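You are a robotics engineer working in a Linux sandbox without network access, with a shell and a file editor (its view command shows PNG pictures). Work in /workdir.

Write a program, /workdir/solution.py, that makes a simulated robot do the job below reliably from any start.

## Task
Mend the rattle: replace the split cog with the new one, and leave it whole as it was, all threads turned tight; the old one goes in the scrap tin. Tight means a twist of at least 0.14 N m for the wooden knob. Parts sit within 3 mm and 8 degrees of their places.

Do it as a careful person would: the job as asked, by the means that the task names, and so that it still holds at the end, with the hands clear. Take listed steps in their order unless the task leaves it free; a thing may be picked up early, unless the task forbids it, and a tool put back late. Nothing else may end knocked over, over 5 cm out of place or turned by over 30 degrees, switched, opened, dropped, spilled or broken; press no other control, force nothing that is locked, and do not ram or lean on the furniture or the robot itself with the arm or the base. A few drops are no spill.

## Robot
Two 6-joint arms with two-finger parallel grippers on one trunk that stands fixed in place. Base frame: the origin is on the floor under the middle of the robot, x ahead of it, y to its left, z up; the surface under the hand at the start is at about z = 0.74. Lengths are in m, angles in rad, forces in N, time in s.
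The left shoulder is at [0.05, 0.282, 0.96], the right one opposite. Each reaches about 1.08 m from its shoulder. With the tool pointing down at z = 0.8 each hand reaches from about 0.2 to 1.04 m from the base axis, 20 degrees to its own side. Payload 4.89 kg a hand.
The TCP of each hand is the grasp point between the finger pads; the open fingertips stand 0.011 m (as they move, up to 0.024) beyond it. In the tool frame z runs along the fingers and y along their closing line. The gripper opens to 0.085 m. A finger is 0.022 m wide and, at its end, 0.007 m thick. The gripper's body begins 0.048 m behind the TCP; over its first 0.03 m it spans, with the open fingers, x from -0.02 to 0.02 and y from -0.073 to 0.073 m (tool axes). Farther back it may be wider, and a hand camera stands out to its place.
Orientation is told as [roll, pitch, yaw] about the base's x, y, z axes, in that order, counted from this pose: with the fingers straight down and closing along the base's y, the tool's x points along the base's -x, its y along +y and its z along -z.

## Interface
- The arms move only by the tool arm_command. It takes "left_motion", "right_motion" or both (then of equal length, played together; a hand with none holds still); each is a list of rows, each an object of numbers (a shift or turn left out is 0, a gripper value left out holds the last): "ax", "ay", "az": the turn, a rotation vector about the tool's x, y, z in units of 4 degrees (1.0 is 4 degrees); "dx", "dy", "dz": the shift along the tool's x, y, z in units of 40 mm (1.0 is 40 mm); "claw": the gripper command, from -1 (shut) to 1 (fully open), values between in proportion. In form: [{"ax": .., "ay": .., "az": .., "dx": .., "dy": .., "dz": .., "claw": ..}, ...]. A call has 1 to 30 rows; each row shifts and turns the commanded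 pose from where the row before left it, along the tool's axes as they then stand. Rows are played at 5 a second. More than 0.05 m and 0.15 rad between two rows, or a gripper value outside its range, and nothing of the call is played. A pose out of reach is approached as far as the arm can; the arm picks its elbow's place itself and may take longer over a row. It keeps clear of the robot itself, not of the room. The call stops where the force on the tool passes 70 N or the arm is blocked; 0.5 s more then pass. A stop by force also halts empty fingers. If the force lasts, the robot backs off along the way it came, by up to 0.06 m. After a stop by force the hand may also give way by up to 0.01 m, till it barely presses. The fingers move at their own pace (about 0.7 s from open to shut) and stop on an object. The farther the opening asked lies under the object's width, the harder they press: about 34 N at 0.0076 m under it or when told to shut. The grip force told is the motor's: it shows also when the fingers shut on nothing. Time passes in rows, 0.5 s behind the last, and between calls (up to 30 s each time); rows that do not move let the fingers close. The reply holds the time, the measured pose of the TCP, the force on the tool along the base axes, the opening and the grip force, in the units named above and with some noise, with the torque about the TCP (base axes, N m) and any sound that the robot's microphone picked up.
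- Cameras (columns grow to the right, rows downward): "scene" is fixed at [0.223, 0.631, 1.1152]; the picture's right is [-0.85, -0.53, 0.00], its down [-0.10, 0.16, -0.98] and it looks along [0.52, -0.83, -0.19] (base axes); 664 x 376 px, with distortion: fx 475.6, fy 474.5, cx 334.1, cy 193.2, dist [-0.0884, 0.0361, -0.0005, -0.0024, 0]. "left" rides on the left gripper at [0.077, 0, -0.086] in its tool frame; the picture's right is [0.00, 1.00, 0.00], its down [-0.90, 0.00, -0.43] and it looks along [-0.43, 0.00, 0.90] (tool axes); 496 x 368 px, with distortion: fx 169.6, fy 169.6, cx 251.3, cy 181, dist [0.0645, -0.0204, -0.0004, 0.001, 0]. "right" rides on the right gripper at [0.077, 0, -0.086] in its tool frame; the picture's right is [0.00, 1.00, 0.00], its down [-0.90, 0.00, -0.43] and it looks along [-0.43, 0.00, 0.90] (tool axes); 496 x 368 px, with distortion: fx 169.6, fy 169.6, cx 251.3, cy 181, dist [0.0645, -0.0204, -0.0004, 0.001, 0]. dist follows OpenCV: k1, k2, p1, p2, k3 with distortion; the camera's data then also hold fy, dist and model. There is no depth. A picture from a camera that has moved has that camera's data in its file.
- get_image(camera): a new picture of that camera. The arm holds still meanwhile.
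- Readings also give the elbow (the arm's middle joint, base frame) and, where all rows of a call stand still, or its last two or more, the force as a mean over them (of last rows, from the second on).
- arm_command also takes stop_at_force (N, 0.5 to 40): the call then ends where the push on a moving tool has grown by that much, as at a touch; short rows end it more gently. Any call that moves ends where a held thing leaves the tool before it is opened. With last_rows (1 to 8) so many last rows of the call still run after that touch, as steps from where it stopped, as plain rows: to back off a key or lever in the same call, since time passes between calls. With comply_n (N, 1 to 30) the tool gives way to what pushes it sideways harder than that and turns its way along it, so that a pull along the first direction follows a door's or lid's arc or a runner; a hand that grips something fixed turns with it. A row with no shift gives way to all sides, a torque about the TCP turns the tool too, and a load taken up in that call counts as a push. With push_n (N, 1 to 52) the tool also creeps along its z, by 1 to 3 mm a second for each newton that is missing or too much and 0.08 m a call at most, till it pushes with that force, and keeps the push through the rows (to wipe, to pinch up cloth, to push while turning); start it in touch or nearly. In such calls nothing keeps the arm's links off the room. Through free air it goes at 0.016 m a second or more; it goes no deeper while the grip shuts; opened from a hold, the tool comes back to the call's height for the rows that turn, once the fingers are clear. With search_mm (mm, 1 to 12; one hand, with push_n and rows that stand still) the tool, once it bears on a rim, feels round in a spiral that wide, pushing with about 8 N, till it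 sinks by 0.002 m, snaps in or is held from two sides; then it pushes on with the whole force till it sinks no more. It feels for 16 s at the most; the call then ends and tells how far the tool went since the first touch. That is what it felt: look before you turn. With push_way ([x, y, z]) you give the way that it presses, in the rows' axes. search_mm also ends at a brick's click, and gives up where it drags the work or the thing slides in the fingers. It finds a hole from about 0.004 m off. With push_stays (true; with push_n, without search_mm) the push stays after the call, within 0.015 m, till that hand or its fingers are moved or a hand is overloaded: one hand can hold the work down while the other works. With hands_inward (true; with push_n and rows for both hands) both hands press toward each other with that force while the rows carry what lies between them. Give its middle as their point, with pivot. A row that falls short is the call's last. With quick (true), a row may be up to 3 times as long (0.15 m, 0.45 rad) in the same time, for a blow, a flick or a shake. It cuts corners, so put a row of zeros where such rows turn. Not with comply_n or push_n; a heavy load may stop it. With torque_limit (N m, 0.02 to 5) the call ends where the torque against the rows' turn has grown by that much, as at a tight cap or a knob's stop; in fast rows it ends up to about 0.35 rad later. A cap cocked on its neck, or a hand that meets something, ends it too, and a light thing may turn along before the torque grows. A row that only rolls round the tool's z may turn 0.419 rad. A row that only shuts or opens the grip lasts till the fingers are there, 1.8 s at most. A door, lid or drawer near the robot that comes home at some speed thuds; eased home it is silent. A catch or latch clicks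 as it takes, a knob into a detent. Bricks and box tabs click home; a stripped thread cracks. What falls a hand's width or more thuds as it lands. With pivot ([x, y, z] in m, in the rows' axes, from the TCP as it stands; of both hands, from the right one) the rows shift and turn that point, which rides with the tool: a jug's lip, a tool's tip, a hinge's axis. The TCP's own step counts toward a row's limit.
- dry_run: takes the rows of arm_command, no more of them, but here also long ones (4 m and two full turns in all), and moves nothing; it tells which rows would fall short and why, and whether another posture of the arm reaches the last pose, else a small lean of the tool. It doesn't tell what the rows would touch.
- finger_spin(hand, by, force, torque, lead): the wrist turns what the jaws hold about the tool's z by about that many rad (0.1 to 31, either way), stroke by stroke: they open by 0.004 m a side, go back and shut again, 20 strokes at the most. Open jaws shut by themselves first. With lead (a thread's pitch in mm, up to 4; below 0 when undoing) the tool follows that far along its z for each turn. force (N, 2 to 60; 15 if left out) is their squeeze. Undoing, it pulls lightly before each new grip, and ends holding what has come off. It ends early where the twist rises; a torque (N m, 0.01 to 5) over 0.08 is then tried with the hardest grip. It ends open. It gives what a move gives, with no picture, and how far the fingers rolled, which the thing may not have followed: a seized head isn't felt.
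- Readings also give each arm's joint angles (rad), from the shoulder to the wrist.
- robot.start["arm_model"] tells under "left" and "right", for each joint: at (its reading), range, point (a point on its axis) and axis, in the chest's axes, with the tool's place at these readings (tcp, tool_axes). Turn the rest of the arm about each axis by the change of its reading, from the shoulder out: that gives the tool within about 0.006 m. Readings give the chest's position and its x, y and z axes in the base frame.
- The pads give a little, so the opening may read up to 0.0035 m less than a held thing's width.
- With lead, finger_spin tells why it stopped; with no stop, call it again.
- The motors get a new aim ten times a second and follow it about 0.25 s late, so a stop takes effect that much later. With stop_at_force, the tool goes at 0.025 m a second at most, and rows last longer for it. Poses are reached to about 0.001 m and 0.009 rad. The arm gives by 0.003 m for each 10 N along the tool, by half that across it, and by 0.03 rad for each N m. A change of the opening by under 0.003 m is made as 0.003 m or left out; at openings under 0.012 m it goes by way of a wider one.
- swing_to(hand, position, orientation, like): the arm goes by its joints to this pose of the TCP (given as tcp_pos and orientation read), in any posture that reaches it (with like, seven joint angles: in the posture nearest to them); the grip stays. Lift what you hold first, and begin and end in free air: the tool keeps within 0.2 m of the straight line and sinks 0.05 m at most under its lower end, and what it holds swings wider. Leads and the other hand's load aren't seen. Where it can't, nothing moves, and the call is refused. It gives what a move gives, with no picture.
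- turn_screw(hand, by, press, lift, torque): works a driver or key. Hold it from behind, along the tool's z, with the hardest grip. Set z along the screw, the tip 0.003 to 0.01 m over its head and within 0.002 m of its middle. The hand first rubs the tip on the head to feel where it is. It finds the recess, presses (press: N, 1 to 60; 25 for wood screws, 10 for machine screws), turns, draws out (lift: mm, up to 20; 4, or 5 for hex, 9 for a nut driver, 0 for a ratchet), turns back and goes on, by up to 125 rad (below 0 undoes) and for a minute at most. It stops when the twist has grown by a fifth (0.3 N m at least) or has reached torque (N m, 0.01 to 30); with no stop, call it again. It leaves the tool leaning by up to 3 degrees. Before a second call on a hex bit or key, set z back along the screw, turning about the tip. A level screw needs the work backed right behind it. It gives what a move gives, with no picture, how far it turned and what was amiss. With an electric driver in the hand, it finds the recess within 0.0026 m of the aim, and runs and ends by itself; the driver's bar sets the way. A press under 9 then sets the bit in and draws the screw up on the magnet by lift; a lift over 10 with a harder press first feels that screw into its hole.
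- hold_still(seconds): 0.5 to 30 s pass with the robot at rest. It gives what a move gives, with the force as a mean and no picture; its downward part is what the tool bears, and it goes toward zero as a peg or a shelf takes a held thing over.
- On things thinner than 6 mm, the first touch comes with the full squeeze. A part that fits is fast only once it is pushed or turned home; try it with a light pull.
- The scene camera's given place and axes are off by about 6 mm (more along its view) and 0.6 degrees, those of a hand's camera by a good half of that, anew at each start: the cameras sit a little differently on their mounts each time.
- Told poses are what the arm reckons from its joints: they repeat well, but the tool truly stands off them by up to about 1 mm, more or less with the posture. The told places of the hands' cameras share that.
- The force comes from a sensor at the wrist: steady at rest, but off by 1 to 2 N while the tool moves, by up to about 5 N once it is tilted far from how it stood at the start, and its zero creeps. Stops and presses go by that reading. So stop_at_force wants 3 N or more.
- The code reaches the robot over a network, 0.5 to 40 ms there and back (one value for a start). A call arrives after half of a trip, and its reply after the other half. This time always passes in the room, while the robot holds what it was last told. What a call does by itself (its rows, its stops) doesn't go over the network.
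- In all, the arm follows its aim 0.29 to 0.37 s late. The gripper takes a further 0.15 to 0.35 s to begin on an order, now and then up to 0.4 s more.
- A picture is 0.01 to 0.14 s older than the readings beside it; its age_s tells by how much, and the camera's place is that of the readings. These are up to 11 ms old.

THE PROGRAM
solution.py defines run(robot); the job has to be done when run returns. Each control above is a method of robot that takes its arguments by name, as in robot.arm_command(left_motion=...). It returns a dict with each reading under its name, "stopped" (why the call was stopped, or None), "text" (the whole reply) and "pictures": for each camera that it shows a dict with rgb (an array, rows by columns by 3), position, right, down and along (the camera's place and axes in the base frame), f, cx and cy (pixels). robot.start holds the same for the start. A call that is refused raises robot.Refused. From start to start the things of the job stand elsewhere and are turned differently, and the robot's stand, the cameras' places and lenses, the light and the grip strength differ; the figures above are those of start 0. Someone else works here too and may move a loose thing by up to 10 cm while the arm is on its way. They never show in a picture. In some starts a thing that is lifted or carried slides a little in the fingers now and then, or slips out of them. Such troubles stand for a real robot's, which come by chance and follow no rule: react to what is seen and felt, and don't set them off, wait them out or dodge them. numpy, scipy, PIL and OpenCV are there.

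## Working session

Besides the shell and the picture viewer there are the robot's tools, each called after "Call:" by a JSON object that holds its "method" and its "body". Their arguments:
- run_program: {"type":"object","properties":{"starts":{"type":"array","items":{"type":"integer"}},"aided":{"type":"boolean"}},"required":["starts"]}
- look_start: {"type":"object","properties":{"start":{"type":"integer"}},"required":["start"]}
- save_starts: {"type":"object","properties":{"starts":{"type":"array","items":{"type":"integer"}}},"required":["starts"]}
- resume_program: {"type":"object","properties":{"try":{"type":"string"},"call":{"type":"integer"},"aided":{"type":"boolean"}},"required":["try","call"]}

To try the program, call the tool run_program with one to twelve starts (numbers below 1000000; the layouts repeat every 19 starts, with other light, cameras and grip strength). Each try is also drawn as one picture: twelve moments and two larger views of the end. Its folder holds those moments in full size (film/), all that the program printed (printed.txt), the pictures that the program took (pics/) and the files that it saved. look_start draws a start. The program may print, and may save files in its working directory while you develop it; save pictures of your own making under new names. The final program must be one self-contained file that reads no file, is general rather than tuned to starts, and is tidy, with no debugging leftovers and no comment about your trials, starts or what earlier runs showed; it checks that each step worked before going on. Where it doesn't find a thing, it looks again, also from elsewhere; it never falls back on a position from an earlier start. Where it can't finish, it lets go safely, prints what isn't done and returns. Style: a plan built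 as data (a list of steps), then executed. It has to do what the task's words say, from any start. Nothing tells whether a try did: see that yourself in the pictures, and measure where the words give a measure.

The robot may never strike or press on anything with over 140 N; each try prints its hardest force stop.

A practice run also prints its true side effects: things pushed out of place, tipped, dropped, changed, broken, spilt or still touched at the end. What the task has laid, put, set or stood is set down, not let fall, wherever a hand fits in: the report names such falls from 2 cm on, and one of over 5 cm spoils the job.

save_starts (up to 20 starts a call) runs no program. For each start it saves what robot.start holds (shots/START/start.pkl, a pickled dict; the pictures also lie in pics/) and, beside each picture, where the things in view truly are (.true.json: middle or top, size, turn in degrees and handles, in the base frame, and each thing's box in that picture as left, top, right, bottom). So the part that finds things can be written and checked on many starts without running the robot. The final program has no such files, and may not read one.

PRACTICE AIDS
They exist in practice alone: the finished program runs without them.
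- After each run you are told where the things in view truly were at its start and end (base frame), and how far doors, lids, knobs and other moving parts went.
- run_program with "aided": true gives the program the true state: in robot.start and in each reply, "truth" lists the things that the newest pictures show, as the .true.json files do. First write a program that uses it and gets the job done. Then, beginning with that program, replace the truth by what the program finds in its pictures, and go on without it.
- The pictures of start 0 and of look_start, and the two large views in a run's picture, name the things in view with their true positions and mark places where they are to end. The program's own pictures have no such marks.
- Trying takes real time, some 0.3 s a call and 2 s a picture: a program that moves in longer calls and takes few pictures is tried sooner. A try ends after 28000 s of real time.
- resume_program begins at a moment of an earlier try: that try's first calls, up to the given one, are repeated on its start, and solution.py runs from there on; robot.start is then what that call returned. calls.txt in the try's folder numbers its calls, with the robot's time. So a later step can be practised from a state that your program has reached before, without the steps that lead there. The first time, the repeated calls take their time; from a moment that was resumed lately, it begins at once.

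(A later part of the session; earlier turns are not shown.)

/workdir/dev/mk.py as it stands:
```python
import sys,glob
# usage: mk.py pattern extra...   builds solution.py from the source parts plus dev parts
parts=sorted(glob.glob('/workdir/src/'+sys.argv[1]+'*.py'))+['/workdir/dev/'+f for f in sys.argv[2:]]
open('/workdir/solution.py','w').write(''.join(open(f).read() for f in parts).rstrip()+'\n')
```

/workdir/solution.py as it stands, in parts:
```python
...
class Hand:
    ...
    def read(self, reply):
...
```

```bash
cd /workdir && cat src/60_bench.py src/70_scout.py src/75_handler.py
```

```text
# ---------------------------------------------------------------- the bench as the robot knows it

TABLE_HEIGHT = 0.74  # roughly; a touch on the rattle tells better
SURE = 0.4           # a sighting counts from this sureness on


class Bench:
    """Where everything lies. `stand` and `frame` have their origin on the spindle, at the table's height.

    `survey` holds views from before anything was touched, and `origins` where the things lay in them.
    """

    def __init__(self):
        self.table = TABLE_HEIGHT
        self.stand = self.frame = None
        self.places, self.origins = {}, {}
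        self.survey = []

    def note(self, thing, pose):
        self.places[thing] = self.origins[thing] = pose

    def set_rattle(self, cheek):
        spindle = cheek @ CHEEK.seat.inverse()
        self.stand = self.frame = upright(*spindle.p, spindle.yaw)
        self.table = spindle.p[2]
        for part in (OLD_COG, CHEEK, COLLAR, KNOB):
            self.note(part, self.seat_of(part))

    def seat_of(self, part):
        return (self.frame if part is CHEEK else self.stand) @ part.seat

    def on_table(self, pose):
        return pose.level and pose.p[2] < self.table + 0.005

    def on_rattle(self, pose):
        return pose.p[2] > self.table + 0.09

    def on_spindle(self, pose):
        return self.on_rattle(pose) and flat_distance(pose.p, self.stand.p) < 0.008

    def obstacles(self, but=None):
        found = [Obstacle(Pose((0.0, 0.0, self.table)), -2.0, 2.0, -2.0, 2.0, -0.1, -0.02)]
        if self.stand:
            found += [Obstacle(self.stand, *box) for box in STAND_BOXES]
            found += [Obstacle(self.frame, *box) for box in FRAME_BOXES]
        return found + [box for thing, pose in self.places.items() if thing is not but
                        for box in obstacles_of(thing, pose)]

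    def can_lie(self, thing, pose):
        """Whether the thing would rest on something, with its core inside nothing thicker than the spindle."""
        (x, y, z), obstacles = thing.size, self.obstacles(but=thing)
        core = np.linspace(((y - x) / 2, 0.0, z / 2), ((x - y) / 2, 0.0, z / 2), 20)
        lowered = pose.raised(-0.008)(filled([thing.solid]))
        return (clearance(core, [pose], obstacles) > -0.0045
                and (lowered[:, 2].min() < self.table or clearance(lowered, [Pose()], obstacles) < 0))

    def in_sight(self, eye, thing, pose):
        """Whether nothing known stands between the eye and the thing at this pose."""
        line = np.linspace(eye, pose((0.0, 0.0, thing.size[2])), 80)
        line = line[np.linalg.norm(line - line[-1], axis=1) > 0.015]
        return clearance(line, [Pose()], self.obstacles(but=thing)) > 0

    def surveyed(self, thing, foot):
        """The sightings of the thing in the survey, the surest first. Pictures on the leaflet do not count."""
        found = [(sureness, pose, view) for view in self.survey
                 for sureness, pose in sightings(thing, view, view.tool.p, 0.4, foot)
                 if self.in_sight(view.eye.p, thing, pose)]
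        return sorted(found, key=lambda sighting: -sighting[0])

    def free_places(self, part):
        """Spots on bare table, well clear of everything and of the table's edges, the handiest first."""
        plan = ground_plan(self.stand.p, 0.45)
        wood = np.max([material_map(view, "table", plan, self.table) for view in self.survey], 0)
        bare = cv2.blur(wood.astype(np.float32), (49, 49), borderType=cv2.BORDER_CONSTANT)
        spots = plan[::8, ::8][bare[::8, ::8] > 0.93] + self.table * UP
        handy = self.stand.p + (-0.04, 0.1, 0.0)
        obstacles = self.obstacles(but=part)[1:]
        for spot in sorted(spots, key=lambda spot: np.linalg.norm((spot - handy) * (2.0, 1.0, 0.0))):
            if clearance(spot[None], [Pose()], obstacles) > part.size[0] / 2 + 0.05:
                yield spot


# ---------------------------------------------------------------- getting about and looking

ATTEMPTS = 6
WRIST_RANGE = 2.3  # the tool's yaw stays within this, either way
ROOMY = 0.015      # more room than this round the hand is no better
LOOKOUTS = [(0.62, 0.0), (0.6, -0.22), (0.48, 0.1), (0.62, 0.42), (0.78, 0.15)]
FURTHER_LOOKOUTS = [(0.6, 0.2), (0.45, -0.15), (0.76, -0.1), (0.45, 0.35), (0.76, 0.38)]


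class Scout:
    """Takes the working hand about the bench, and finds things with its camera."""

    def __init__(self, robot):
        self.robot, self.hand, self.bench = robot, Hand(robot, "left"), Bench()
        self.further_lookouts = list(FURTHER_LOOKOUTS)

    def route(self, goal, opening=None):
        """Up, across and down to the goal, no higher than it takes to clear everything."""
        start, table = self.hand.aim, self.bench.table
        points = self.hand.points(max(self.hand.opening, opening or 0.0))
        obstacles = self.bench.obstacles() + [Obstacle(Pose(), -2.0, 2.0, -2.0, 2.0, 0.0, table + 0.028)]
        z = min(start.p[2], goal.p[2])
        while True:
            up, over = (pose.at_height(max(z, pose.p[2])) for pose in (start, goal))
            if z > table + 0.33 or clearance(points, [up, *way_between(up, over, 0.02, 0.2)], obstacles) > 0.012:
                return [up, over, goal]
            z += 0.015

    def travel(self, goal, opening=None):
        up, over, _ = self.route(goal, opening)
        if up.p[2] > self.hand.aim.p[2] + 0.002:
            self.hand.move(up, slack=0.05)
        if over.p[2] > goal.p[2]:
            self.hand.move(over, opening=opening, slack=0.05)
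        self.hand.move(goal, opening=opening)

    def best_way(self, ways, points, obstacles, margin=0.0):
        """Of the (cost, hover, goal) entries, the best (hover, goal) that is clear and in reach, if any is."""
        queue = [(cost + 0.001 * abs(goal.yaw), index, False)
                 for index, (cost, _, goal) in enumerate(ways) if abs(goal.yaw) < WRIST_RANGE]
        heapq.heapify(queue)
        while queue:
            cost, index, clear = heapq.heappop(queue)
            _, hover, goal = ways[index]
            if not clear:
                path = way_between(hover, goal, 0.02, 1.0) + [hover.raised(z) for z in np.arange(0.0, 0.16, 0.025)]
                room = clearance(points, path, obstacles)
                if room > margin:
                    heapq.heappush(queue, (cost + max(ROOMY - room, 0.0), index, True))
            elif self.hand.reaches([*self.route(hover), goal]):
                return hover, goal
        return None

    def feel_top(self, x, y, expected, opening):
        """How far the top of what stands here lies above the expected height; None if no top is felt."""
        level = tool_at(x, y, expected + finger_length(opening))
        self.travel(level.raised(0.04), opening)
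        self.hand.move(level.raised(0.015))
        touched = self.hand.move(level.raised(-0.015), step=0.002, feel=3)
        above = self.hand.pose.p[2] - level.p[2]
        self.hand.move(level.raised(0.04))
        return above if touched else None

    def look(self):
        view, hand = self.hand.look(), self.hand
        if hand.load:
            view.blank(view.clear, (view.tool @ hand.held)(hand.load.solid))
        return view

    def look_from(self, pose):
        self.travel(pose, None if self.hand.load else FULLY_OPEN)
        return self.look()

    def survey_from(self, x, y):
        """Adds a view from high above this spot to the survey, leaning outward if the arm is too short."""
        outward = np.clip(np.arctan2(y - 0.42, x), -1.0, 1.0)
        for yaw, pitch in ((0.0, 0.0), (outward, -0.25), (outward, -0.5)):
            pose = tool_at(x, y, self.bench.table + 0.38, yaw, pitch)
            if self.hand.reaches(self.route(pose)):
                self.bench.survey.append(self.look_from(pose))
                return

    def spot(self, thing, foot):
        """The thing's pose in the survey and the view that shows it best. The survey is widened if need be."""
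        while True:
            found = self.bench.surveyed(thing, foot)
            if found and found[0][0] > SURE:
                return found[0][1:]
            if not self.further_lookouts:
                raise Trouble(f"the {thing.name} is nowhere to be seen")
            self.survey_from(*self.further_lookouts.pop(0))

    def examine(self, thing, guess):
        """How the thing lies, from close views all round it; None if it is not near the guess."""
        bench, hand, views = self.bench, self.hand, []
        obstacles, points = bench.obstacles(but=thing), hand.points(FULLY_OPEN)
        for side in (-2.2, -1.1, 0.0, 1.1, 2.2):
            ways = []
            for aside, pitch, further in product((0.0, -0.4, 0.4), (-0.3, 0.0, 0.3), (0.0, 0.04, 0.1, 0.17)):
                pose = tool_at(*thing.middle(guess), side + aside, pitch).backed(0.04 + 0.4 * thing.size[0] + further)
                if bench.in_sight((pose @ hand.camera.mount).p, thing, guess):
                    ways.append((0.01 * abs(aside) + 0.02 * pitch + 0.15 * further, pose, pose))
            way = self.best_way(ways, points, obstacles, margin=0.01)
            if way:
                views.append(self.look_from(way[0]))
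        pose = pinpoint(thing, views, guess, obstacles) if len(views) > 1 else None
        if pose is None:
            return None
        if thing.body is not None and bench.on_spindle(pose):
            seat = bench.seat_of(thing)
            return seat if pose.p[2] < seat.p[2] + 0.013 else seat.at_height(pose.p[2])
        pose = lie_of(thing, views, pose, bench.table)
        return pose if bench.can_lie(thing, pose) else None

    def locate(self, thing):
        """Finds a thing that has fallen or been moved, by what has changed since the survey."""
        bench = self.bench
        plan, heights = search_plan(thing, bench.stand.p, 0.55), bench.table + np.arange(0.01, 0.2, 0.015)
        for _ in range(2):
            views = [self.look_from(before.tool) for before in bench.survey]
            news = [novelty(thing, before, now, bench.origins[thing]) for before, now in zip(bench.survey, views)]
            for _, guess in likeliest(thing, views, news, plan, heights, bench.obstacles(), 3):
                pose = self.examine(thing, guess)
                if pose:
                    return pose
        raise Trouble(f"the {thing.name} is nowhere to be seen")

    def place_of(self, thing):
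        if thing not in self.bench.places:
            self.bench.places[thing] = self.locate(thing)
        return self.bench.places[thing]

    def still_there(self, thing, tolerance):
        """Looks whether a thing on the table lies where it is thought to, and corrects or forgets its place."""
        thought = self.bench.places.pop(thing)
        found = [pose for sureness, pose in sightings(thing, self.look(), thought.p, 0.015, thought.p[2], 1)
                 if sureness > SURE]
        if not found:
            return False
        seen = self.bench.places[thing] = found[0] if thing.period else Pose(found[0].p, thought.R)
        return (flat_distance(seen.p, thought.p) < tolerance
                and abs(wrap(seen.yaw - thought.yaw, thing.grip_period)) < 0.12)


# ---------------------------------------------------------------- taking parts up and setting them down

PLAY = 0.017     # by so much the jaws are opened wider than a part to take it
RELEASE = 0.013  # and by so much to let it go
PITCHES = 0.21 * np.arange(-3, 6)
YAWS = np.pi / 8 * np.arange(-5, 6)


def righting_pitch(held):
    """The tool's pitch at which a part that is held so stands upright, and the nearest that the hand can take."""
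    pitch = PITCHES.mean() + wrap(np.arctan2(held.R[0, 2], -held.R[2, 2]) - PITCHES.mean())
    return pitch, np.clip(pitch, PITCHES[0], PITCHES[-1])


class Handler(Scout):
    """Moves parts, and takes up again those that get away."""

    def with_recovery(self, part, attempt):
        """Repeats the attempt till it tells that it has worked. A part that gets away has to be found again."""
        for _ in range(ATTEMPTS):
            try:
                if attempt():
                    return
            except Lost as loss:
                print(f"Lost the {part.name} ({loss}); looking for it.")
                self.bench.places.pop(part, None)
                self.hand.grip(part.width + RELEASE)
        raise Trouble(f"the {part.name} would not go where it should")

    def over_table(self, tool, opening):
        """How far the lowest point of the hand stays above the table."""
        return tool(hand_points(round(1000 * opening)))[:, 2].min() - self.bench.table

    def grasp_for(self, part):
        """From where to come at the part and where to grip it, so that it can be stood upright afterwards."""
        pose, ways = self.place_of(part), []
        period = part.grip_period if abs(pose.R[2, 2]) > 0.98 else np.pi
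        for way, pitch, higher in product(np.arange(0.0, 6.28, period), PITCHES, (0.0, 0.003, 0.006)):
            grasp = tool_at(*part.middle(pose), pose.yaw + way, pitch).backed(part.depth).raised(higher)
            if self.over_table(grasp, part.width) > 0.0003:
                wanted, possible = righting_pitch(grasp.inverse() @ pose)
                ways.append((0.06 * abs(pitch) + 0.2 * abs(wanted - possible) + 2 * higher, grasp.backed(0.05), grasp))
        way = self.best_way(ways, self.hand.points(part.width + PLAY), self.bench.obstacles(but=part))
        if way is None:
            raise Trouble(f"the hand cannot get at the {part.name}")
        return way

    def close_on(self, part):
        """Brings the fingers round the part where it lies now, and shuts them."""
        hand, bench = self.hand, self.bench
        for _ in range(2 * ATTEMPTS):
            hover, grasp = self.grasp_for(part)
            self.travel(hover, part.width + PLAY)
            before = bench.places[part]
            if bench.on_table(before) and not self.still_there(part, 0.004):
                continue
            now = bench.places.pop(part)
            turned = about_z(wrap(now.yaw - before.yaw, part.grip_period))
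            grasp = Pose(now.p + turned @ (grasp.p - before.p), turned @ grasp.R)
            hand.move(grasp.backed(0.035))
            hand.move(grasp, step=0.004, feel=4)
            if np.linalg.norm(hand.pose.p - grasp.p) < 0.004:
                hand.grip(0.0)
                if abs(hand.opening - part.width) < 0.004:
                    hand.take_hold(part, now)
                    return
                hand.grip(part.width + PLAY)
            hand.move(hover, step=0.015)
        raise Trouble(f"the fingers find no hold on the {part.name}")

    def lift(self):
        """Draws the held part out: off the rattle straight up, from elsewhere the way that the hand came."""
        hand, bench = self.hand, self.bench
        pose = hand.aim @ hand.held
        rise = bench.table + SPINDLE_TIP + 0.012 - pose(hand.load.solid)[:, 2].min()
        goal = hand.aim.raised(max(rise, 0.015)) if bench.on_rattle(pose) else hand.aim.backed(0.03)
        if hand.move(goal, step=0.005, feel=20):
            hand.unload()
            raise Lost("it does not come free")

    def pick_up(self, part):
        """Takes the part up level, and the knob along its axis. What cannot be taken so is laid out anew first."""
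        hand = self.hand
        if hand.load:
            return
        for _ in range(2 * ATTEMPTS):
            self.close_on(part)
            level = (hand.pose @ hand.held).level
            self.lift()
            if level and (part is not KNOB or abs(righting_pitch(hand.held)[0]) < 0.05):
                return
            self.lay_out()
        raise Trouble(f"the {part.name} cannot be stood upright")

    def check_load(self):
        """Measures how the held part may have slid in the fingers."""
        part, view = self.hand.load, self.hand.look()
        pose, axes = view.tool @ self.hand.held, view.tool.R
        slides = lattice(0.008, 0.001)[:, [0, 2, 1]]
        slides = slides[np.linalg.norm(slides, axis=1) < 0.0085]
        start = axes.T @ (best_of(view, part.outline(view, pose), pose, slides @ axes.T)[0].p - pose.p)
        seen, support = refine(part, [view], pose, (0.0004, 0.0004, 0.001, 0.0, 0.01, 0.01), axes=axes,
                               start=[*start, 0.0, 0.0, 0.0])
        if support > 0.3:
            self.hand.held = view.tool.inverse() @ seen

    def way_down(self, spot, pitches, rise):
        """From where to come down, and where to end, so that the held part rests on the spot; None if no way is."""
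        part, held, ways = self.hand.load, self.hand.held, []
        for yaw, pitch in product(YAWS, pitches):
            tool = tool_at(0.0, 0.0, 0.0, yaw, pitch)
            goal = tool.shifted(spot - (*part.middle(tool @ held)[:2], (tool @ held)(part.solid)[:, 2].min()))
            goal = goal.raised(max(-self.over_table(goal, part.width), 0.0))
            ways.append((0.06 * abs(pitch - righting_pitch(held)[1]), goal.raised(rise), goal))
        return self.best_way(ways, self.hand.points(part.width + RELEASE), self.bench.obstacles())

    def put_down(self, goal, slack):
        """Lowers the held part till it rests, and lets go if that is within `slack` of the goal. Tells if it did."""
        hand = self.hand
        hand.move(goal.raised(0.03))
        if not hand.move(goal.raised(-0.012), step=0.0025, feel=3) or hand.pose.p[2] > goal.p[2] + slack:
            hand.move(goal.raised(0.04), step=0.01)
            return False
        self.let_go()
        return True

    def let_go(self):
        hand, part = self.hand, self.hand.load
        self.bench.places[part] = hand.unload()
        hand.grip(part.width + RELEASE)
        hand.move(hand.aim.raised(0.05), step=0.015)

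    def park(self, slack=0.008):
        """Sets the held part on a free spot of the table, as nearly upright as the hand can turn it."""
        bench, part = self.bench, self.hand.load
        tried = []
        for spot in islice(bench.free_places(part), 80):
            if all(flat_distance(spot, other) > 0.05 for other in tried):
                way = self.way_down(spot, [righting_pitch(self.hand.held)[1]], 0.05)
                if way:
                    tried.append(spot)
                    self.travel(way[0])
                    if self.put_down(way[1], slack):
                        pose = bench.places[part]
                        bench.places[part] = upright(*part.middle(pose)[:2], bench.table, pose.yaw)
                        return
        raise Trouble(f"there is no room to set the {part.name} down")

    def lay_out(self):
        """Parks a part of which it is not sure how it is held, and looks how it has come to lie."""
        part = self.hand.load
        self.park(slack=0.02)
        pose = self.examine(part, self.bench.places.pop(part))
        if pose:
            self.bench.places[part] = pose
```

```bash
cd /workdir && cat src/80_job.py src/90_plan.py; cat dev/p_log.py
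```

```text
# ---------------------------------------------------------------- the job

LEAD = 1.25  # of the knob's thread, in mm
TIGHT = 0.2  # N m
SEAT_SEARCH = [(0.0, 0.0, 0.0)] * 2 + list(rings([(0.0015, 0.0)], 4))


class Job(Handler):
    """The steps of the repair."""

    def make_room(self):
        Hand(self.robot, "right").move(tool_at(0.35, -0.5, TABLE_HEIGHT + 0.36))

    def find_rattle(self):
        for x, y in LOOKOUTS:
            self.survey_from(x, y)
        cheek, view = self.spot(CHEEK, self.bench.table + CHEEK.seat.p[2])
        self.bench.set_rattle(knob_end_first(view, cheek) @ Pose(R=CHEEK.seat.R))

    def measure_rattle(self):
        """Measures the rattle's place and the camera's mount together, from close views and one touch."""
        bench = self.bench
        cheek = bench.places[CHEEK]
        x, y, z = cheek.p
        views = [self.look_from(tool_at(x + ahead * np.cos(yaw), y + ahead * np.sin(yaw), bench.table + height, yaw))
                 for ahead, height, yaw in ((0.05, 0.32, 0), (0.04, 0.22, -QUARTER), (0.03, 0.22, 0),
                                            (0.04, 0.22, QUARTER))]
        above = self.feel_top(x, y, z + CHEEK.size[2], 0.021)
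        if above is None:
            raise Trouble("the fingers do not feel the rattle where it was seen")
        cheek, support = calibrate(self.hand.camera, views, cheek.raised(above))
        if support < 0.6:
            raise Trouble("the rattle does not look as it should")
        bench.set_rattle(cheek)
        bench.survey += views
        leaflet = find_leaflet(bench.survey, bench.stand)
        if leaflet:
            bench.note(LEAFLET, leaflet)

    def find(self, thing):
        self.bench.note(thing, self.spot(thing, self.bench.table)[0])

    def unscrew(self, knob):
        """Ends with the knob off its thread: in the fingers, unless it got away from them."""
        hand, bench = self.hand, self.bench

        def attempt():
            place = self.place_of(knob)
            if not bench.on_spindle(place):
                return True
            grasp = tool_at(*bench.stand.p[:2], knob.middle(place)[2] + knob.depth - 0.002)
            self.travel(grasp.raised(0.04), knob.width + PLAY)
            hand.move(grasp, step=0.004, feel=4)
            if hand.pose.p[2] > grasp.p[2] + 0.004:
                raise Lost("the fingers do not get round it")
            if not hand.spin_till("come off", -LEAD):
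                raise Trouble(f"the {knob.name} does not come off")
            hand.take_hold(knob, bench.places.pop(knob).raised(hand.pose.p[2] - grasp.p[2]))
            self.lift()
            return True

        self.with_recovery(knob, attempt)

    def set_aside(self, part):
        def attempt():
            self.pick_up(part)
            self.park()
            return True

        self.with_recovery(part, attempt)

    def scrap(self, part):
        def attempt():
            if part not in self.bench.places and not self.hand.load and self.tin_is_filled():
                return True
            self.pick_up(part)
            way = self.way_down(self.place_of(TIN).p + TIN_FLOOR * UP, PITCHES[np.abs(PITCHES) < 0.7], 0.1)
            if way is None:
                raise Trouble(f"the hand cannot get at the {TIN.name}")
            self.travel(way[0])
            return self.still_there(TIN, 0.008) and self.put_down(way[1], 0.016)

        self.with_recovery(part, attempt)

    def tin_is_filled(self):
        for _ in range(ATTEMPTS):
            poses = [tool_at(*self.place_of(TIN).p, yaw, pitch).backed(0.13) for yaw in YAWS for pitch in PITCHES[:5]]
            way = self.best_way([(0.06 * pose.R[2, 2] + 0.06, pose, pose) for pose in poses],
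                                self.hand.points(FULLY_OPEN), self.bench.obstacles())
            if way:
                self.travel(way[0], FULLY_OPEN)
                if self.still_there(TIN, 0.008):
                    return shows_a_cog(self.look(), self.bench.places[TIN])
        raise Trouble(f"the camera cannot look into the {TIN.name}")

    def measure_frame(self):
        bench = self.bench
        for height in (0.22, 0.25, 0.28):
            x, y, _ = bench.frame((0.06, 0.0, 0.0))
            frame, support = frame_seen(self.look_from(tool_at(x + 0.06, y, bench.table + height)), bench.stand)
            if support > 0.4:
                bench.frame = frame
                return
        raise Trouble("the open frame does not look as it should")

    def straighten_frame(self):
        """Turns the frame back by its head if it has swung, so that its tongue will stand between two teeth."""
        hand, bench = self.hand, self.bench
        for _ in range(ATTEMPTS):
            self.measure_frame()
            swung = wrap(bench.frame.yaw - bench.stand.yaw)
            if abs(swung) < 0.05:
                return
            grip = FRAME_HEAD @ tool_at(0.0, 0.0, 0.005, np.pi * (abs(bench.stand.yaw) > 2.0))
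            self.travel((bench.frame @ grip).raised(0.04), CHEEK.width + PLAY)
            if not hand.move(bench.frame @ grip, step=0.004, feel=4):
                hand.grip(0.0)
                for angle in np.linspace(swung, 0.0, 2 + int(abs(swung) / 0.1))[1:]:
                    if hand.move(bench.stand @ Pose(R=about_z(angle)) @ grip, step=0.004, feel=15):
                        break
                hand.grip(CHEEK.width + PLAY)
            hand.move(hand.aim.raised(0.04), step=0.015)
        raise Trouble("the frame does not turn back")

    def take_back(self, part):
        """Lays the part out on the table if it has come to lie or sit anywhere else."""
        if part is KNOB:
            self.unscrew(part)
        if not self.hand.load and not self.bench.on_table(self.place_of(part)):
            self.close_on(part)
            self.lift()
        if self.hand.load:
            self.lay_out()

    def lower_onto_spindle(self, part, home):
        """Takes the part up and brings it down to its home. Tells whether it got there; if not, it is laid out."""
        hand, bench = self.hand, self.bench
        self.pick_up(part)
        rise = bench.table + SPINDLE_TIP + 0.012 - home.p[2]
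        goals = [upright(*home.p, home.yaw + way) @ hand.held.inverse()
                 for way in np.arange(0.0, 6.28, part.period or np.pi / 8)]
        way = self.best_way([(0.0, goal.raised(rise), goal) for goal in goals],
                            hand_points(round(1000 * (part.width + RELEASE))), bench.obstacles())
        if way:
            home = way[1] @ hand.held
            self.travel(way[0])
            for offset in SEAT_SEARCH:
                self.check_load()
                goal = (home @ hand.held.inverse()).shifted(offset)
                hand.move(goal.raised(rise))
                hand.move(goal.raised(-0.005), step=0.003, feel=5)
                if hand.pose.p[2] < goal.p[2] + 0.003:
                    return True
                self.lift()
        self.lay_out()
        return False

    def is_seated(self, part):
        place, seat = self.place_of(part), self.bench.seat_of(part)
        return place.level and np.linalg.norm(part.middle(place) - part.middle(seat)) < 0.003

    def fit(self, part, prepare=None):
        bench = self.bench

        def attempt():
            if self.is_seated(part):
                return True
            self.take_back(part)
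            if prepare:
                prepare(self)
            seat = bench.seat_of(part)
            if self.lower_onto_spindle(part, seat):
                self.let_go()
                del bench.places[part]
                for sureness, pose in sightings(part, self.look(), seat.p, 0.0, seat.p[2], 1):
                    if sureness > 0.33 and flat_distance(pose.p, seat.p) < 0.005:
                        bench.places[part] = seat
            return self.is_seated(part)

        self.with_recovery(part, attempt)
        bench.places[part] = bench.seat_of(part)

    def screw_on(self, knob):
        """Starts the knob on its thread, turns it tight, and feels whether it has gone all the way down."""
        hand, bench = self.hand, self.bench
        seat = bench.seat_of(knob)

        def attempt():
            self.take_back(knob)
            if not self.lower_onto_spindle(knob, seat.at_height(bench.table + THREAD_START)):
                return False
            bench.places[knob] = hand.unload()
            tight = hand.spin_till("torque asked for", LEAD, torque=TIGHT)
            hand.move(hand.aim.raised(0.04), step=0.015)
            above = self.feel_top(*seat.p[:2], seat.p[2] + knob.size[2], 0.014)
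            if above is None:
                raise Lost("it is not on the spindle")
            bench.places[knob] = seat.raised(above)
            return tight and above < 0.001

        self.with_recovery(knob, attempt)

    def stand_back(self):
        self.travel(tool_at(0.5, 0.3, self.bench.table + 0.33), FULLY_OPEN)

    def give_up(self):
        """Sets down whatever is held and takes the hand away."""
        if self.hand.load:
            self.park(slack=0.03)
        else:
            self.hand.grip(self.hand.opening + RELEASE)
        self.stand_back()


PLAN = [
    ("move the idle hand out of the way", Job.make_room),
    ("find the rattle", Job.find_rattle),
    ("measure the rattle", Job.measure_rattle),
    ("find the scrap tin", Job.find, TIN),
    ("find the new cog", Job.find, NEW_COG),
    ("unscrew the knob", Job.unscrew, KNOB),
    ("set the knob aside", Job.set_aside, KNOB),
    ("set the collar aside", Job.set_aside, COLLAR),
    ("set the top cheek aside", Job.set_aside, CHEEK),
    ("put the split cog in the scrap tin", Job.scrap, OLD_COG),
    ("fit the new cog", Job.fit, NEW_COG, Job.straighten_frame),
    ("fit the top cheek", Job.fit, CHEEK, Job.measure_frame),
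    ("fit the collar", Job.fit, COLLAR),
    ("screw the knob on tight", Job.screw_on, KNOB),
    ("take the hand away", Job.stand_back),
]


def run(robot):
    job = Job(robot)
    for index, (title, step, *arguments) in enumerate(PLAN):
        try:
            step(job, *arguments)
        except (Trouble, robot.Refused) as trouble:
            print(f"Could not {title}: {trouble}.")
            print("Not done:", "; ".join(entry[0] for entry in PLAN[index:]))
            try:
                job.give_up()
            except (Trouble, robot.Refused) as further:
                print(f"Could not withdraw either: {further}.")
            return
    print("The rattle is mended.")


# ======== development only
import pickle, sys, traceback, time
LOG=[]; TR={}; STATE={'step':''}
NAME={KNOB:'wooden knob',COLLAR:'brass collar',CHEEK:'top cheek',NEW_COG:'cog',OLD_COG:'split cog',TIN:'scrap tin',LEAFLET:'leaflet'}
OUT=[]
def say(*a): OUT.append(' '.join(str(x) for x in a))
def mm(v): return np.round(np.array(v)*1000,1).tolist()
def deg(a): return round(float(np.degrees(a)))
class Spy:
    def __init__(s,r): s.r=r; s.start=r.start; s.Refused=r.Refused; s.n=0; s.note(r.start)
    def note(s,rep):
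        TR.update({t['name']:t for t in rep.get('truth',[]) if 'centre' in t})
        if 't' in rep: STATE['t']=rep['t']
    def __getattr__(s,name):
        f=getattr(s.r,name)
        def call(**k):
            rep=f(**k); s.note(rep); s.n+=1; STATE['n']=s.n
            if name=='get_image': STATE['pic']=rep['pictures'][k['camera']]; STATE['seen']=[t['name'] for t in rep.get('truth',[])]
            elif name=='dry_run': STATE['dry']=STATE.get('dry',0)+1
            else:
                ex=[l[:200] for l in rep['text'].split('\n') if not l.startswith(('left_','right_','chest','t:','left joints','right joints'))]
                ex=[('touch' if 'changed by as much' in l else l) for l in ex]
                if ex: say('    #%d'%s.n,name,{a:b for a,b in k.items() if 'motion' not in a and a in('stop_at_force','by')},'p',rep['left_tcp_pos'],'F',rep['left_contact_force'],'w',rep['left_opening'],ex)
            return rep
        return call
_look=Hand.look
def look_logged(self):
    v=_look(self); j=STATE['job']
    LOG.append(dict(tag=STATE['step'],n=STATE['n'],side='left',pic=STATE['pic'],tool=(self.pose.p,self.pose.R),opening=self.opening,all=dict(TR),mount=(self.camera.mount.p,self.camera.mount.R),
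        load=self.load and NAME[self.load],held=self.load and (self.held.p,self.held.R),places={NAME[t]:(p.p,p.R) for t,p in j.bench.places.items()},
        stand=j.bench.stand and (j.bench.stand.p,j.bench.stand.R),frame=j.bench.frame and (j.bench.frame.p,j.bench.frame.R),
        by='/'.join(sys._getframe(k).f_code.co_name for k in(5,4,3,2,1))))
    return v
Hand.look=look_logged
def err(thing,pose):
    t=TR.get(NAME[thing])
    return '' if t is None or pose is None else 'err %s tilt %d/%d'%(mm(thing.middle(pose)-t['centre']),deg(pose.tilt),t['tilt'])
def wrap_method(cls,name,after):
    f=getattr(cls,name)
    def g(self,*a,**k):
        j=STATE['job']; before=dict(held=j.hand.held,places=dict(j.bench.places),load=j.hand.load); r=f(self,*a,**k); after(j,r,before,*a); return r
    setattr(cls,name,g)
def a_still(j,r,b,thing,*a):
    p=j.bench.places.get(thing)
    say('   still',thing.name,r,p and ('shift',mm(p.p-b['places'][thing].p)),err(thing,p),'pic',len(LOG)-1)
def a_load(j,r,b,*a):
    h=j.hand; say('   load',h.load.name,'slid',mm(h.held.p-b['held'].p),mm(turn_vector(h.held.R@b['held'].R.T)),err(h.load,h.pose@h.held),'pic',len(LOG)-1)
def a_spot(j,r,_,thing,*a): say('      surveyed',thing.name,[(round(s,2),np.round(p.p[:2],3).tolist()) for s,p,v in r[:1]],[round(s,2) for s,p,v in r[1:5]],'other',[round(s,2) for s,p,v in r if flat_distance(p.p,r[0][1].p)>0.03][:1])
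def a_grasp(j,r,b,part): g=r[1]; say('      grasp yaw',deg(g.yaw),'pitch',deg(np.arcsin(g.R[2,0])),'at',np.round(g.p,3).tolist(),'#',STATE['n'])
def a_exam(j,r,b,thing,guess): say('   examine',thing.name,'guess',np.round(thing.middle(guess),3).tolist(),'->',r and np.round(thing.middle(r),3).tolist(),err(thing,r),'pic',len(LOG)-1,'#',STATE['n'])
def a_feel(j,r,b,*a): say('   feel_top',r and mm(r))
def a_frame(j,r,b): say('   frame',round(np.degrees(j.bench.frame.yaw-j.bench.stand.yaw),2),'true',TR.get('rattle frame',{}).get('yaw'))
def a_lay(j,r,b,*a): say('   laid out')
_likeliest=likeliest
def likeliest(thing,views,*a):
    r=_likeliest(thing,views,*a); say('      likeliest',len(views),[(round(s,2),np.round(thing.middle(p),3).tolist()) for s,p in r]); return r
_sightings=sightings
def sightings(thing,view,around,reach,*a):
    r=_sightings(thing,view,around,reach,*a)
    if reach<0.1: say('      sight',thing.name,[(round(s,2),round(1000*flat_distance(p.p,around),1)) for s,p in r])
    return r
for c,n,f in((Scout,'still_there',a_still),(Handler,'check_load',a_load),(Bench,'surveyed',a_spot),(Handler,'grasp_for',a_grasp),(Scout,'examine',a_exam),(Scout,'feel_top',a_feel),(Job,'measure_frame',a_frame),(Handler,'lay_out',a_lay)): wrap_method(c,n,f)
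PLAN=[tuple(Job.measure_frame if getattr(x,'__name__','')=='measure_frame' else x for x in e) for e in PLAN]
_init=Job.__init__
def init_logged(self,robot): _init(self,robot); STATE['job']=self
Job.__init__=init_logged
def logged_step(title,step):
    def f(job,*things):
        STATE['step']=title; say('== %s  #%d t=%s cpu %d'%(title,STATE.get('n',0),STATE.get('t'),time.process_time())); step(job,*things)
        if title.startswith('measure the r'): L=job.bench.places.get(LEAFLET); say('   stand',mm(job.bench.stand.p),round(np.degrees(job.bench.stand.yaw),2),'leaflet',L and (mm(L.p),deg(L.yaw)),TR.get('leaflet',{}).get('centre'),TR.get('leaflet',{}).get('yaw'))
    return f
PLAN=[(t,logged_step(t,s),*x) for t,s,*x in PLAN]
_print=print
def print(*a): say('!!',*a); _print(*a)
_run=run
def run(robot):
    try: _run(Spy(robot))
    except Exception: say(traceback.format_exc()); _print('CRASH',traceback.format_exc()[-600:])
    say('end',STATE.get('n'),STATE.get('t'),'cpu',round(time.process_time()),'dry',STATE.get('dry'))
    pickle.dump(LOG,open('log.pkl','wb')); open('trace.txt','w').write('\n'.join(OUT)+'\n')
```

```bash
cd /workdir && python dev/mk.py '' p_log.py p_inject.py && python -c "import ast;ast.parse(open('solution.py').read())" && ls runs | tail -12
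```

```text
018_start52
018_start56
018_start57
018_start9
019_start52
019_start68
019_start69
019_start70
019_start71
019_start72
019_start73
019_start74
```

Call:
{"method": "run_program", "body": {"starts": [68,69,70,71,72,73,74,75], "aided": true}}

```text
start 68: the program ran to its end; ended at 933 s after 347 calls; force stops 0; side effects: none; picture: runs/020_start68/film.png
truly, at the start (base frame, m): rattle frame middle [0.55, 0.039, 0.864], turned -90.0 degrees; rattle tongue middle [0.55, 0.018, 0.863], turned -90.0 degrees; cog middle [0.516, 0.209, 0.753], turned -133.0 degrees; top cheek middle [0.55, 0.039, 0.884], turned -90.0 degrees; brass collar middle [0.55, 0.095, 0.893], turned -90.0 degrees; wooden knob middle [0.55, 0.095, 0.914], turned -90.0 degrees; split cog middle [0.55, 0.095, 0.864], turned -90.0 degrees; scrap tin top [0.49, -0.257, 0.744], turned -103.0 degrees; rattle handle middle [0.55, 0.095, 0.831], turned -90.0 degrees; scrap tin middle [0.49, -0.257, 0.754], turned -103.0 degrees; leaflet middle [0.892, 0.155, 0.873], turned -81.0 degrees
truly, at the end (base frame, m): rattle frame middle [0.55, 0.039, 0.864], turned -90.0 degrees; rattle tongue middle [0.55, 0.018, 0.863], turned -90.0 degrees; cog middle [0.55, 0.095, 0.864], turned 0.0 degrees; top cheek middle [0.55, 0.039, 0.884], turned -90.0 degrees; brass collar middle [0.55, 0.095, 0.893], turned 75.0 degrees; wooden knob middle [0.55, 0.095, 0.914], turned -109.0 degrees; split cog middle [0.489, -0.257, 0.757], turned 180.0 degrees; scrap tin top [0.49, -0.257, 0.744], turned -103.0 degrees; rattle handle middle [0.55, 0.095, 0.831], turned -88.0 degrees; scrap tin middle [0.49, -0.257, 0.754], turned -103.0 degrees
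Lost the brass collar (made-up slip); looking for it.
Lost the top cheek (made-up slip); looking for it.
Lost the brass collar (made-up slip); looking for it.
The rattle is mended.

start 69: the program ran to its end; ended at 1191 s after 631 calls; force stops 0; side effects: none; picture: runs/020_start69/film.png
truly, at the start (base frame, m): rattle frame middle [0.65, 0.139, 0.864], turned -90.0 degrees; cog middle [0.575, 0.31, 0.753], turned -77.0 degrees; top cheek middle [0.65, 0.139, 0.884], turned -90.0 degrees; brass collar middle [0.65, 0.195, 0.893], turned -90.0 degrees; wooden knob middle [0.65, 0.195, 0.914], turned -90.0 degrees; split cog middle [0.65, 0.195, 0.864], turned -90.0 degrees; scrap tin top [0.63, -0.19, 0.744], turned -90.0 degrees; scrap tin middle [0.63, -0.19, 0.754], turned -90.0 degrees; rattle handle middle [0.65, 0.195, 0.831], turned -90.0 degrees
truly, at the end (base frame, m): rattle frame middle [0.649, 0.139, 0.864], turned -91.0 degrees; rattle tongue middle [0.649, 0.118, 0.863], turned -91.0 degrees; cog middle [0.65, 0.195, 0.864], turned 0.0 degrees; top cheek middle [0.649, 0.138, 0.884], turned -90.0 degrees; brass collar middle [0.65, 0.195, 0.893], turned -57.0 degrees; wooden knob middle [0.646, 0.307, 0.753], turned 33.0 degrees; split cog middle [0.631, -0.189, 0.757], turned -180.0 degrees; scrap tin top [0.63, -0.19, 0.744], turned -90.0 degrees; rattle handle middle [0.65, 0.195, 0.831], turned -89.0 degrees
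Lost the wooden knob (made-up slip); looking for it.
Lost the top cheek (made-up slip); looking for it.
Lost the wooden knob (made-up slip); looking for it.
Could not screw the knob on tight: the fingers find no hold on the wooden knob.
Not done: screw the knob on tight; take the hand away

start 70: the program ran to its end; ended at 1297 s after 577 calls; force stops 0; side effects: none; picture: runs/020_start70/film.png
truly, at the start (base frame, m): rattle frame middle [0.7, 0.089, 0.864], turned -90.0 degrees; cog middle [0.787, 0.177, 0.753], turned 134.0 degrees; top cheek middle [0.7, 0.089, 0.884], turned -90.0 degrees; brass collar middle [0.7, 0.145, 0.893], turned -90.0 degrees; wooden knob middle [0.7, 0.145, 0.914], turned -90.0 degrees; split cog middle [0.7, 0.145, 0.864], turned -90.0 degrees; scrap tin top [0.586, -0.008, 0.744], turned -114.0 degrees; scrap tin middle [0.586, -0.008, 0.754], turned -114.0 degrees; rattle handle middle [0.7, 0.145, 0.831], turned -90.0 degrees
truly, at the end (base frame, m): rattle frame middle [0.7, 0.089, 0.864], turned -89.0 degrees; rattle tongue middle [0.701, 0.067, 0.863], turned -89.0 degrees; cog middle [0.7, 0.145, 0.864], turned -90.0 degrees; top cheek middle [0.701, 0.089, 0.884], turned -89.0 degrees; brass collar middle [0.7, 0.145, 0.893], turned -82.0 degrees; wooden knob middle [0.7, 0.145, 0.914], turned -136.0 degrees; split cog middle [0.585, -0.007, 0.757], turned -180.0 degrees; scrap tin top [0.583, -0.013, 0.744], turned -115.0 degrees; rattle handle middle [0.7, 0.145, 0.831], turned -88.0 degrees
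Lost the wooden knob (made-up slip); looking for it.
Lost the top cheek (made-up slip); looking for it.
Lost the top cheek (it slipped out of the fingers); looking for it.
Lost the wooden knob (made-up slip); looking for it.
The rattle is mended.

start 71: the program ran to its end; ended at 1404 s after 709 calls; force stops 0; side effects: none; picture: runs/020_start71/film.png
truly, at the start (base frame, m): rattle frame middle [0.7, 0.039, 0.864], turned -90.0 degrees; rattle tongue middle [0.7, 0.018, 0.863], turned -90.0 degrees; cog middle [0.679, -0.145, 0.753], turned 116.0 degrees; top cheek middle [0.7, 0.039, 0.884], turned -90.0 degrees; brass collar middle [0.7, 0.095, 0.893], turned -90.0 degrees; wooden knob middle [0.7, 0.095, 0.914], turned -90.0 degrees; split cog middle [0.7, 0.095, 0.864], turned -90.0 degrees; scrap tin top [0.68, -0.29, 0.744], turned -90.0 degrees; scrap tin middle [0.68, -0.29, 0.754], turned -90.0 degrees; rattle handle middle [0.7, 0.095, 0.831], turned -90.0 degrees
truly, at the end (base frame, m): rattle frame middle [0.701, 0.039, 0.864], turned -89.0 degrees; rattle tongue middle [0.701, 0.018, 0.863], turned -89.0 degrees; cog middle [0.7, 0.095, 0.864], turned 180.0 degrees; top cheek middle [0.701, 0.039, 0.884], turned -90.0 degrees; brass collar middle [0.7, 0.094, 0.893], turned -36.0 degrees; wooden knob middle [0.7, 0.095, 0.914], turned -120.0 degrees; split cog middle [0.68, -0.29, 0.757], turned -68.0 degrees; scrap tin top [0.68, -0.29, 0.744], turned -90.0 degrees; rattle handle middle [0.7, 0.095, 0.831], turned -90.0 degrees
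Lost the split cog (made-up slip); looking for it.
Lost the new cog (made-up slip); looking for it.
Lost the brass collar (made-up slip); looking for it.
The rattle is mended.

start 72: the program ran to its end; ended at 1502 s after 897 calls; force stops 0; side effects: none; picture: runs/020_start72/film.png
truly, at the start (base frame, m): rattle frame middle [0.7, 0.089, 0.864], turned -90.0 degrees; rattle tongue middle [0.7, 0.068, 0.863], turned -90.0 degrees; cog middle [0.628, 0.19, 0.753], turned 152.0 degrees; top cheek middle [0.7, 0.089, 0.884], turned -90.0 degrees; brass collar middle [0.7, 0.145, 0.893], turned -90.0 degrees; wooden knob middle [0.7, 0.145, 0.914], turned -90.0 degrees; split cog middle [0.7, 0.145, 0.864], turned -90.0 degrees; scrap tin top [0.581, 0.035, 0.744], turned -92.0 degrees; scrap tin middle [0.581, 0.035, 0.754], turned -92.0 degrees; rattle handle middle [0.7, 0.145, 0.831], turned -90.0 degrees; leaflet middle [0.91, -0.003, 0.873], turned -111.0 degrees
truly, at the end (base frame, m): rattle frame middle [0.699, 0.089, 0.864], turned -91.0 degrees; rattle tongue middle [0.698, 0.068, 0.863], turned -91.0 degrees; cog middle [0.7, 0.145, 0.864], turned -90.0 degrees; top cheek middle [0.699, 0.089, 0.884], turned -92.0 degrees; brass collar middle [0.701, 0.146, 0.893], turned -80.0 degrees; wooden knob middle [0.641, 0.265, 0.756], turned 156.0 degrees; split cog middle [0.581, 0.036, 0.757], turned -180.0 degrees; scrap tin top [0.581, 0.035, 0.744], turned -92.0 degrees; rattle handle middle [0.7, 0.145, 0.831], turned -90.0 degrees; scrap tin middle [0.581, 0.035, 0.754], turned -92.0 degrees
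Lost the wooden knob (made-up slip); looking for it.
Lost the new cog (made-up slip); looking for it.
Lost the top cheek (it slipped out of the fingers); looking for it.
Lost the brass collar (it slipped out of the fingers); looking for it.
Lost the brass collar (made-up slip); looking for it.
Could not screw the knob on tight: the wooden knob would not go where it should.
Not done: screw the knob on tight; take the hand away

start 73: the program ran to its end; ended at 992 s after 385 calls; force stops 0; side effects: none; picture: runs/020_start73/film.png
truly, at the start (base frame, m): rattle frame middle [0.65, 0.039, 0.864], turned -90.0 degrees; rattle tongue middle [0.65, 0.018, 0.863], turned -90.0 degrees; cog middle [0.734, -0.128, 0.753], turned -167.0 degrees; top cheek middle [0.65, 0.039, 0.884], turned -90.0 degrees; brass collar middle [0.65, 0.095, 0.893], turned -90.0 degrees; wooden knob middle [0.65, 0.095, 0.914], turned -90.0 degrees; split cog middle [0.65, 0.095, 0.864], turned -90.0 degrees; scrap tin top [0.63, -0.29, 0.744], turned -90.0 degrees; rattle handle middle [0.65, 0.095, 0.831], turned -90.0 degrees; scrap tin middle [0.63, -0.29, 0.754], turned -90.0 degrees; leaflet middle [0.942, 0.035, 0.873], turned -102.0 degrees
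truly, at the end (base frame, m): rattle frame middle [0.65, 0.039, 0.864], turned -90.0 degrees; rattle tongue middle [0.65, 0.018, 0.863], turned -90.0 degrees; cog middle [0.65, 0.095, 0.864], turned -90.0 degrees; top cheek middle [0.65, 0.039, 0.884], turned -90.0 degrees; brass collar middle [0.65, 0.095, 0.893], turned -81.0 degrees; wooden knob middle [0.65, 0.095, 0.914], turned -143.0 degrees; split cog middle [0.631, -0.291, 0.757], turned 180.0 degrees; scrap tin top [0.63, -0.29, 0.744], turned -90.0 degrees; rattle handle middle [0.65, 0.095, 0.831], turned -89.0 degrees
Lost the wooden knob (made-up slip); looking for it.
Lost the top cheek (made-up slip); looking for it.
Lost the brass collar (made-up slip); looking for it.
The rattle is mended.

start 74: the program ran to its end; ended at 885 s after 329 calls; force stops 0; side effects: none; picture: runs/020_start74/film.png
truly, at the start (base frame, m): rattle frame middle [0.65, 0.089, 0.864], turned -90.0 degrees; cog middle [0.777, 0.04, 0.753], turned -92.0 degrees; top cheek middle [0.65, 0.089, 0.884], turned -90.0 degrees; brass collar middle [0.65, 0.145, 0.893], turned -90.0 degrees; wooden knob middle [0.65, 0.145, 0.914], turned -90.0 degrees; split cog middle [0.65, 0.145, 0.864], turned -90.0 degrees; scrap tin top [0.63, -0.24, 0.744], turned -90.0 degrees; rattle handle middle [0.65, 0.145, 0.831], turned -90.0 degrees; scrap tin middle [0.63, -0.24, 0.754], turned -90.0 degrees
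truly, at the end (base frame, m): rattle frame middle [0.65, 0.089, 0.864], turned -90.0 degrees; rattle tongue middle [0.65, 0.068, 0.863], turned -91.0 degrees; cog middle [0.651, 0.145, 0.864], turned 180.0 degrees; top cheek middle [0.65, 0.089, 0.884], turned -90.0 degrees; brass collar middle [0.651, 0.145, 0.893], turned -90.0 degrees; wooden knob middle [0.65, 0.145, 0.914], turned -108.0 degrees; split cog middle [0.63, -0.24, 0.757], turned -135.0 degrees; scrap tin top [0.63, -0.24, 0.744], turned -90.0 degrees; rattle handle middle [0.65, 0.145, 0.831], turned -89.0 degrees
Lost the split cog (made-up slip); looking for it.
Lost the new cog (made-up slip); looking for it.
Lost the top cheek (made-up slip); looking for it.
The rattle is mended.

start 75: the program ran to its end; ended at 388 s after 108 calls; force stops 0; side effects: none; picture: runs/020_start75/film.png
truly, at the start (base frame, m): rattle frame middle [0.75, 0.139, 0.864], turned -90.0 degrees; rattle tongue middle [0.75, 0.118, 0.863], turned -90.0 degrees; cog middle [0.823, -0.028, 0.753], turned 171.0 degrees; top cheek middle [0.75, 0.139, 0.884], turned -90.0 degrees; brass collar middle [0.75, 0.195, 0.893], turned -90.0 degrees; wooden knob middle [0.75, 0.195, 0.914], turned -90.0 degrees; split cog middle [0.75, 0.195, 0.864], turned -90.0 degrees; scrap tin top [0.636, 0.018, 0.744], turned 30.0 degrees; scrap tin middle [0.636, 0.018, 0.754], turned 30.0 degrees; rattle handle middle [0.75, 0.195, 0.831], turned -90.0 degrees
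truly, at the end (base frame, m): rattle frame middle [0.75, 0.138, 0.864], turned -90.0 degrees; rattle tongue middle [0.75, 0.117, 0.864], turned -90.0 degrees; cog middle [0.823, -0.028, 0.753], turned 171.0 degrees; top cheek middle [0.79, 0.27, 0.745], turned -9.0 degrees; brass collar middle [0.681, 0.385, 0.745], turned -90.0 degrees; wooden knob middle [0.691, 0.311, 0.753], turned -112.0 degrees; split cog middle [0.75, 0.194, 0.864], turned -90.0 degrees; scrap tin top [0.636, 0.018, 0.744], turned 30.0 degrees; rattle handle middle [0.75, 0.195, 0.832], turned -89.0 degrees
Lost the top cheek (made-up slip); looking for it.
Could not set the top cheek aside: the hand cannot get at the top cheek.
Not done: set the top cheek aside; put the split cog in the scrap tin; fit the new cog; fit the top cheek; fit the collar; screw the knob on tight; take the hand away
```

```bash
cd /workdir && sed -n '/== screw the knob/,$p' runs/020_start69/trace.txt | cut -c1-230 | head -150
```

```text
== screw the knob on tight  #342 t=781.0 cpu 39
      grasp yaw 0 pitch 0 at [0.621, 0.405, 0.765] # 343
      sight wooden knob [(0.65, 0.5)]
   still wooden knob True ('shift', [0.1, -0.5, 0.0]) err [-0.0, -0.4, 0.7] tilt 0/0 pic 77
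    #352 arm_command {} p [0.6208, 0.4048, 0.9601] F [-0.2, 0.5, 1.0] w 0.0524 ['heard: thud']
DROP wooden knob at [0.621, 0.405, 0.96] # 352
!! Lost the wooden knob (made-up slip); looking for it.
      likeliest 9 [(0.86, [0.64, 0.585, 0.75]), (0.35, [0.633, 0.537, 0.795]), (0.34, [0.565, 0.43, 0.9])]
      likeliest 5 [(0.85, [0.638, 0.58, 0.759])]
   examine wooden knob guess [0.64, 0.585, 0.75] -> [0.638, 0.581, 0.757] err [-0.2, 0.4, 0.9] tilt 120/116 pic 91 # 387
      grasp yaw 84 pitch -36 at [0.637, 0.575, 0.769] # 388
    #399 arm_command {'stop_at_force': 3} p [0.6525, 0.3097, 0.7611] F [3.1, 1.4, 1.8] w 0.0316 ['touch']
      likeliest 5 [(0.91, [0.643, 0.307, 0.754])]
   examine wooden knob guess [0.641, 0.305, 0.754] -> [0.646, 0.307, 0.754] err [-0.1, 0.0, 0.7] tilt 0/0 pic 96 # 422
   laid out
      grasp yaw 45 pitch 0 at [0.646, 0.307, 0.765] # 423
      sight wooden knob [(0.36, 5.8)]
   still wooden knob False None  pic 97
      likeliest 9 [(0.94, [0.645, 0.307, 0.75]), (0.17, [0.633, 0.26, 0.84]), (0.13, [1.025, 0.622, 0.855])]
      likeliest 5 [(0.9, [0.645, 0.307, 0.753])]
   examine wooden knob guess [0.645, 0.307, 0.75] -> [0.646, 0.307, 0.754] err [0.0, -0.1, 0.7] tilt 0/0 pic 111 # 467
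      grasp yaw 45 pitch 0 at [0.646, 0.307, 0.765] # 468
      sight wooden knob [(0.39, 5.4)]
   still wooden knob False None  pic 112
      likeliest 9 [(0.95, [0.645, 0.307, 0.75]), (0.16, [0.633, 0.257, 0.84]), (0.12, [0.575, 0.247, 0.885])]
      likeliest 5 [(0.9, [0.645, 0.307, 0.753])]
   examine wooden knob guess [0.645, 0.307, 0.75] -> [0.646, 0.307, 0.754] err [-0.2, -0.2, 0.7] tilt 0/0 pic 126 # 512
      grasp yaw 45 pitch 0 at [0.646, 0.307, 0.765] # 513
      sight wooden knob [(0.48, 6.7)]
   still wooden knob False ('shift', [-6.7, -0.7, 0.0]) err [-6.9, -0.8, 0.7] tilt 0/0 pic 127
      grasp yaw 45 pitch 0 at [0.639, 0.306, 0.765] # 518
      sight wooden knob [(0.53, 7.1)]
   still wooden knob False ('shift', [7.0, 0.7, -0.0]) err [0.1, -0.1, 0.7] tilt 0/0 pic 128
      grasp yaw 45 pitch 0 at [0.646, 0.307, 0.765] # 521
      sight wooden knob [(0.46, 6.0)]
   still wooden knob False ('shift', [-5.8, -1.6, 0.0]) err [-5.7, -1.7, 0.7] tilt 0/0 pic 129
      grasp yaw 45 pitch 0 at [0.64, 0.305, 0.765] # 524
      sight wooden knob [(0.51, 5.5)]
   still wooden knob False ('shift', [5.4, 1.0, -0.0]) err [-0.3, -0.6, 0.7] tilt 0/0 pic 130
      grasp yaw 45 pitch 0 at [0.646, 0.306, 0.765] # 527
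      sight wooden knob [(0.48, 5.3)]
   still wooden knob False ('shift', [-5.2, -1.1, 0.0]) err [-5.5, -1.7, 0.7] tilt 0/0 pic 131
      grasp yaw 45 pitch 0 at [0.64, 0.305, 0.765] # 530
      sight wooden knob [(0.38, 0.8)]
   still wooden knob False None  pic 132
      likeliest 9 [(0.95, [0.645, 0.307, 0.75]), (0.23, [0.635, 0.267, 0.825]), (0.13, [0.575, 0.247, 0.885])]
      likeliest 5 [(0.9, [0.645, 0.307, 0.753])]
   examine wooden knob guess [0.645, 0.307, 0.75] -> [0.646, 0.307, 0.754] err [-0.0, -0.2, 0.7] tilt 0/0 pic 146 # 572
      grasp yaw 45 pitch 0 at [0.646, 0.307, 0.765] # 573
      sight wooden knob [(0.48, 7.0)]
   still wooden knob False ('shift', [-6.9, -0.6, -0.0]) err [-7.0, -0.8, 0.7] tilt 0/0 pic 147
      grasp yaw 45 pitch 0 at [0.639, 0.306, 0.765] # 578
      sight wooden knob [(0.55, 6.7)]
   still wooden knob False ('shift', [6.7, 0.6, -0.0]) err [-0.3, -0.3, 0.7] tilt 0/0 pic 148
      grasp yaw 45 pitch 0 at [0.646, 0.307, 0.765] # 581
      sight wooden knob [(0.36, 6.0)]
   still wooden knob False None  pic 149
      likeliest 9 [(0.95, [0.645, 0.307, 0.75]), (0.16, [0.633, 0.257, 0.84]), (0.14, [0.575, 0.247, 0.885])]
      likeliest 5 [(0.91, [0.645, 0.307, 0.753])]
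   examine wooden knob guess [0.645, 0.307, 0.75] -> [0.646, 0.307, 0.754] err [-0.1, -0.0, 0.7] tilt 0/0 pic 163 # 623
      grasp yaw 45 pitch 0 at [0.646, 0.307, 0.765] # 624
      sight wooden knob [(0.39, 5.6)]
   still wooden knob False None  pic 164
!! Could not screw the knob on tight: the fingers find no hold on the wooden knob.
!! Not done: screw the knob on tight; take the hand away
end 631 1191.3 cpu 65 dry 99
```

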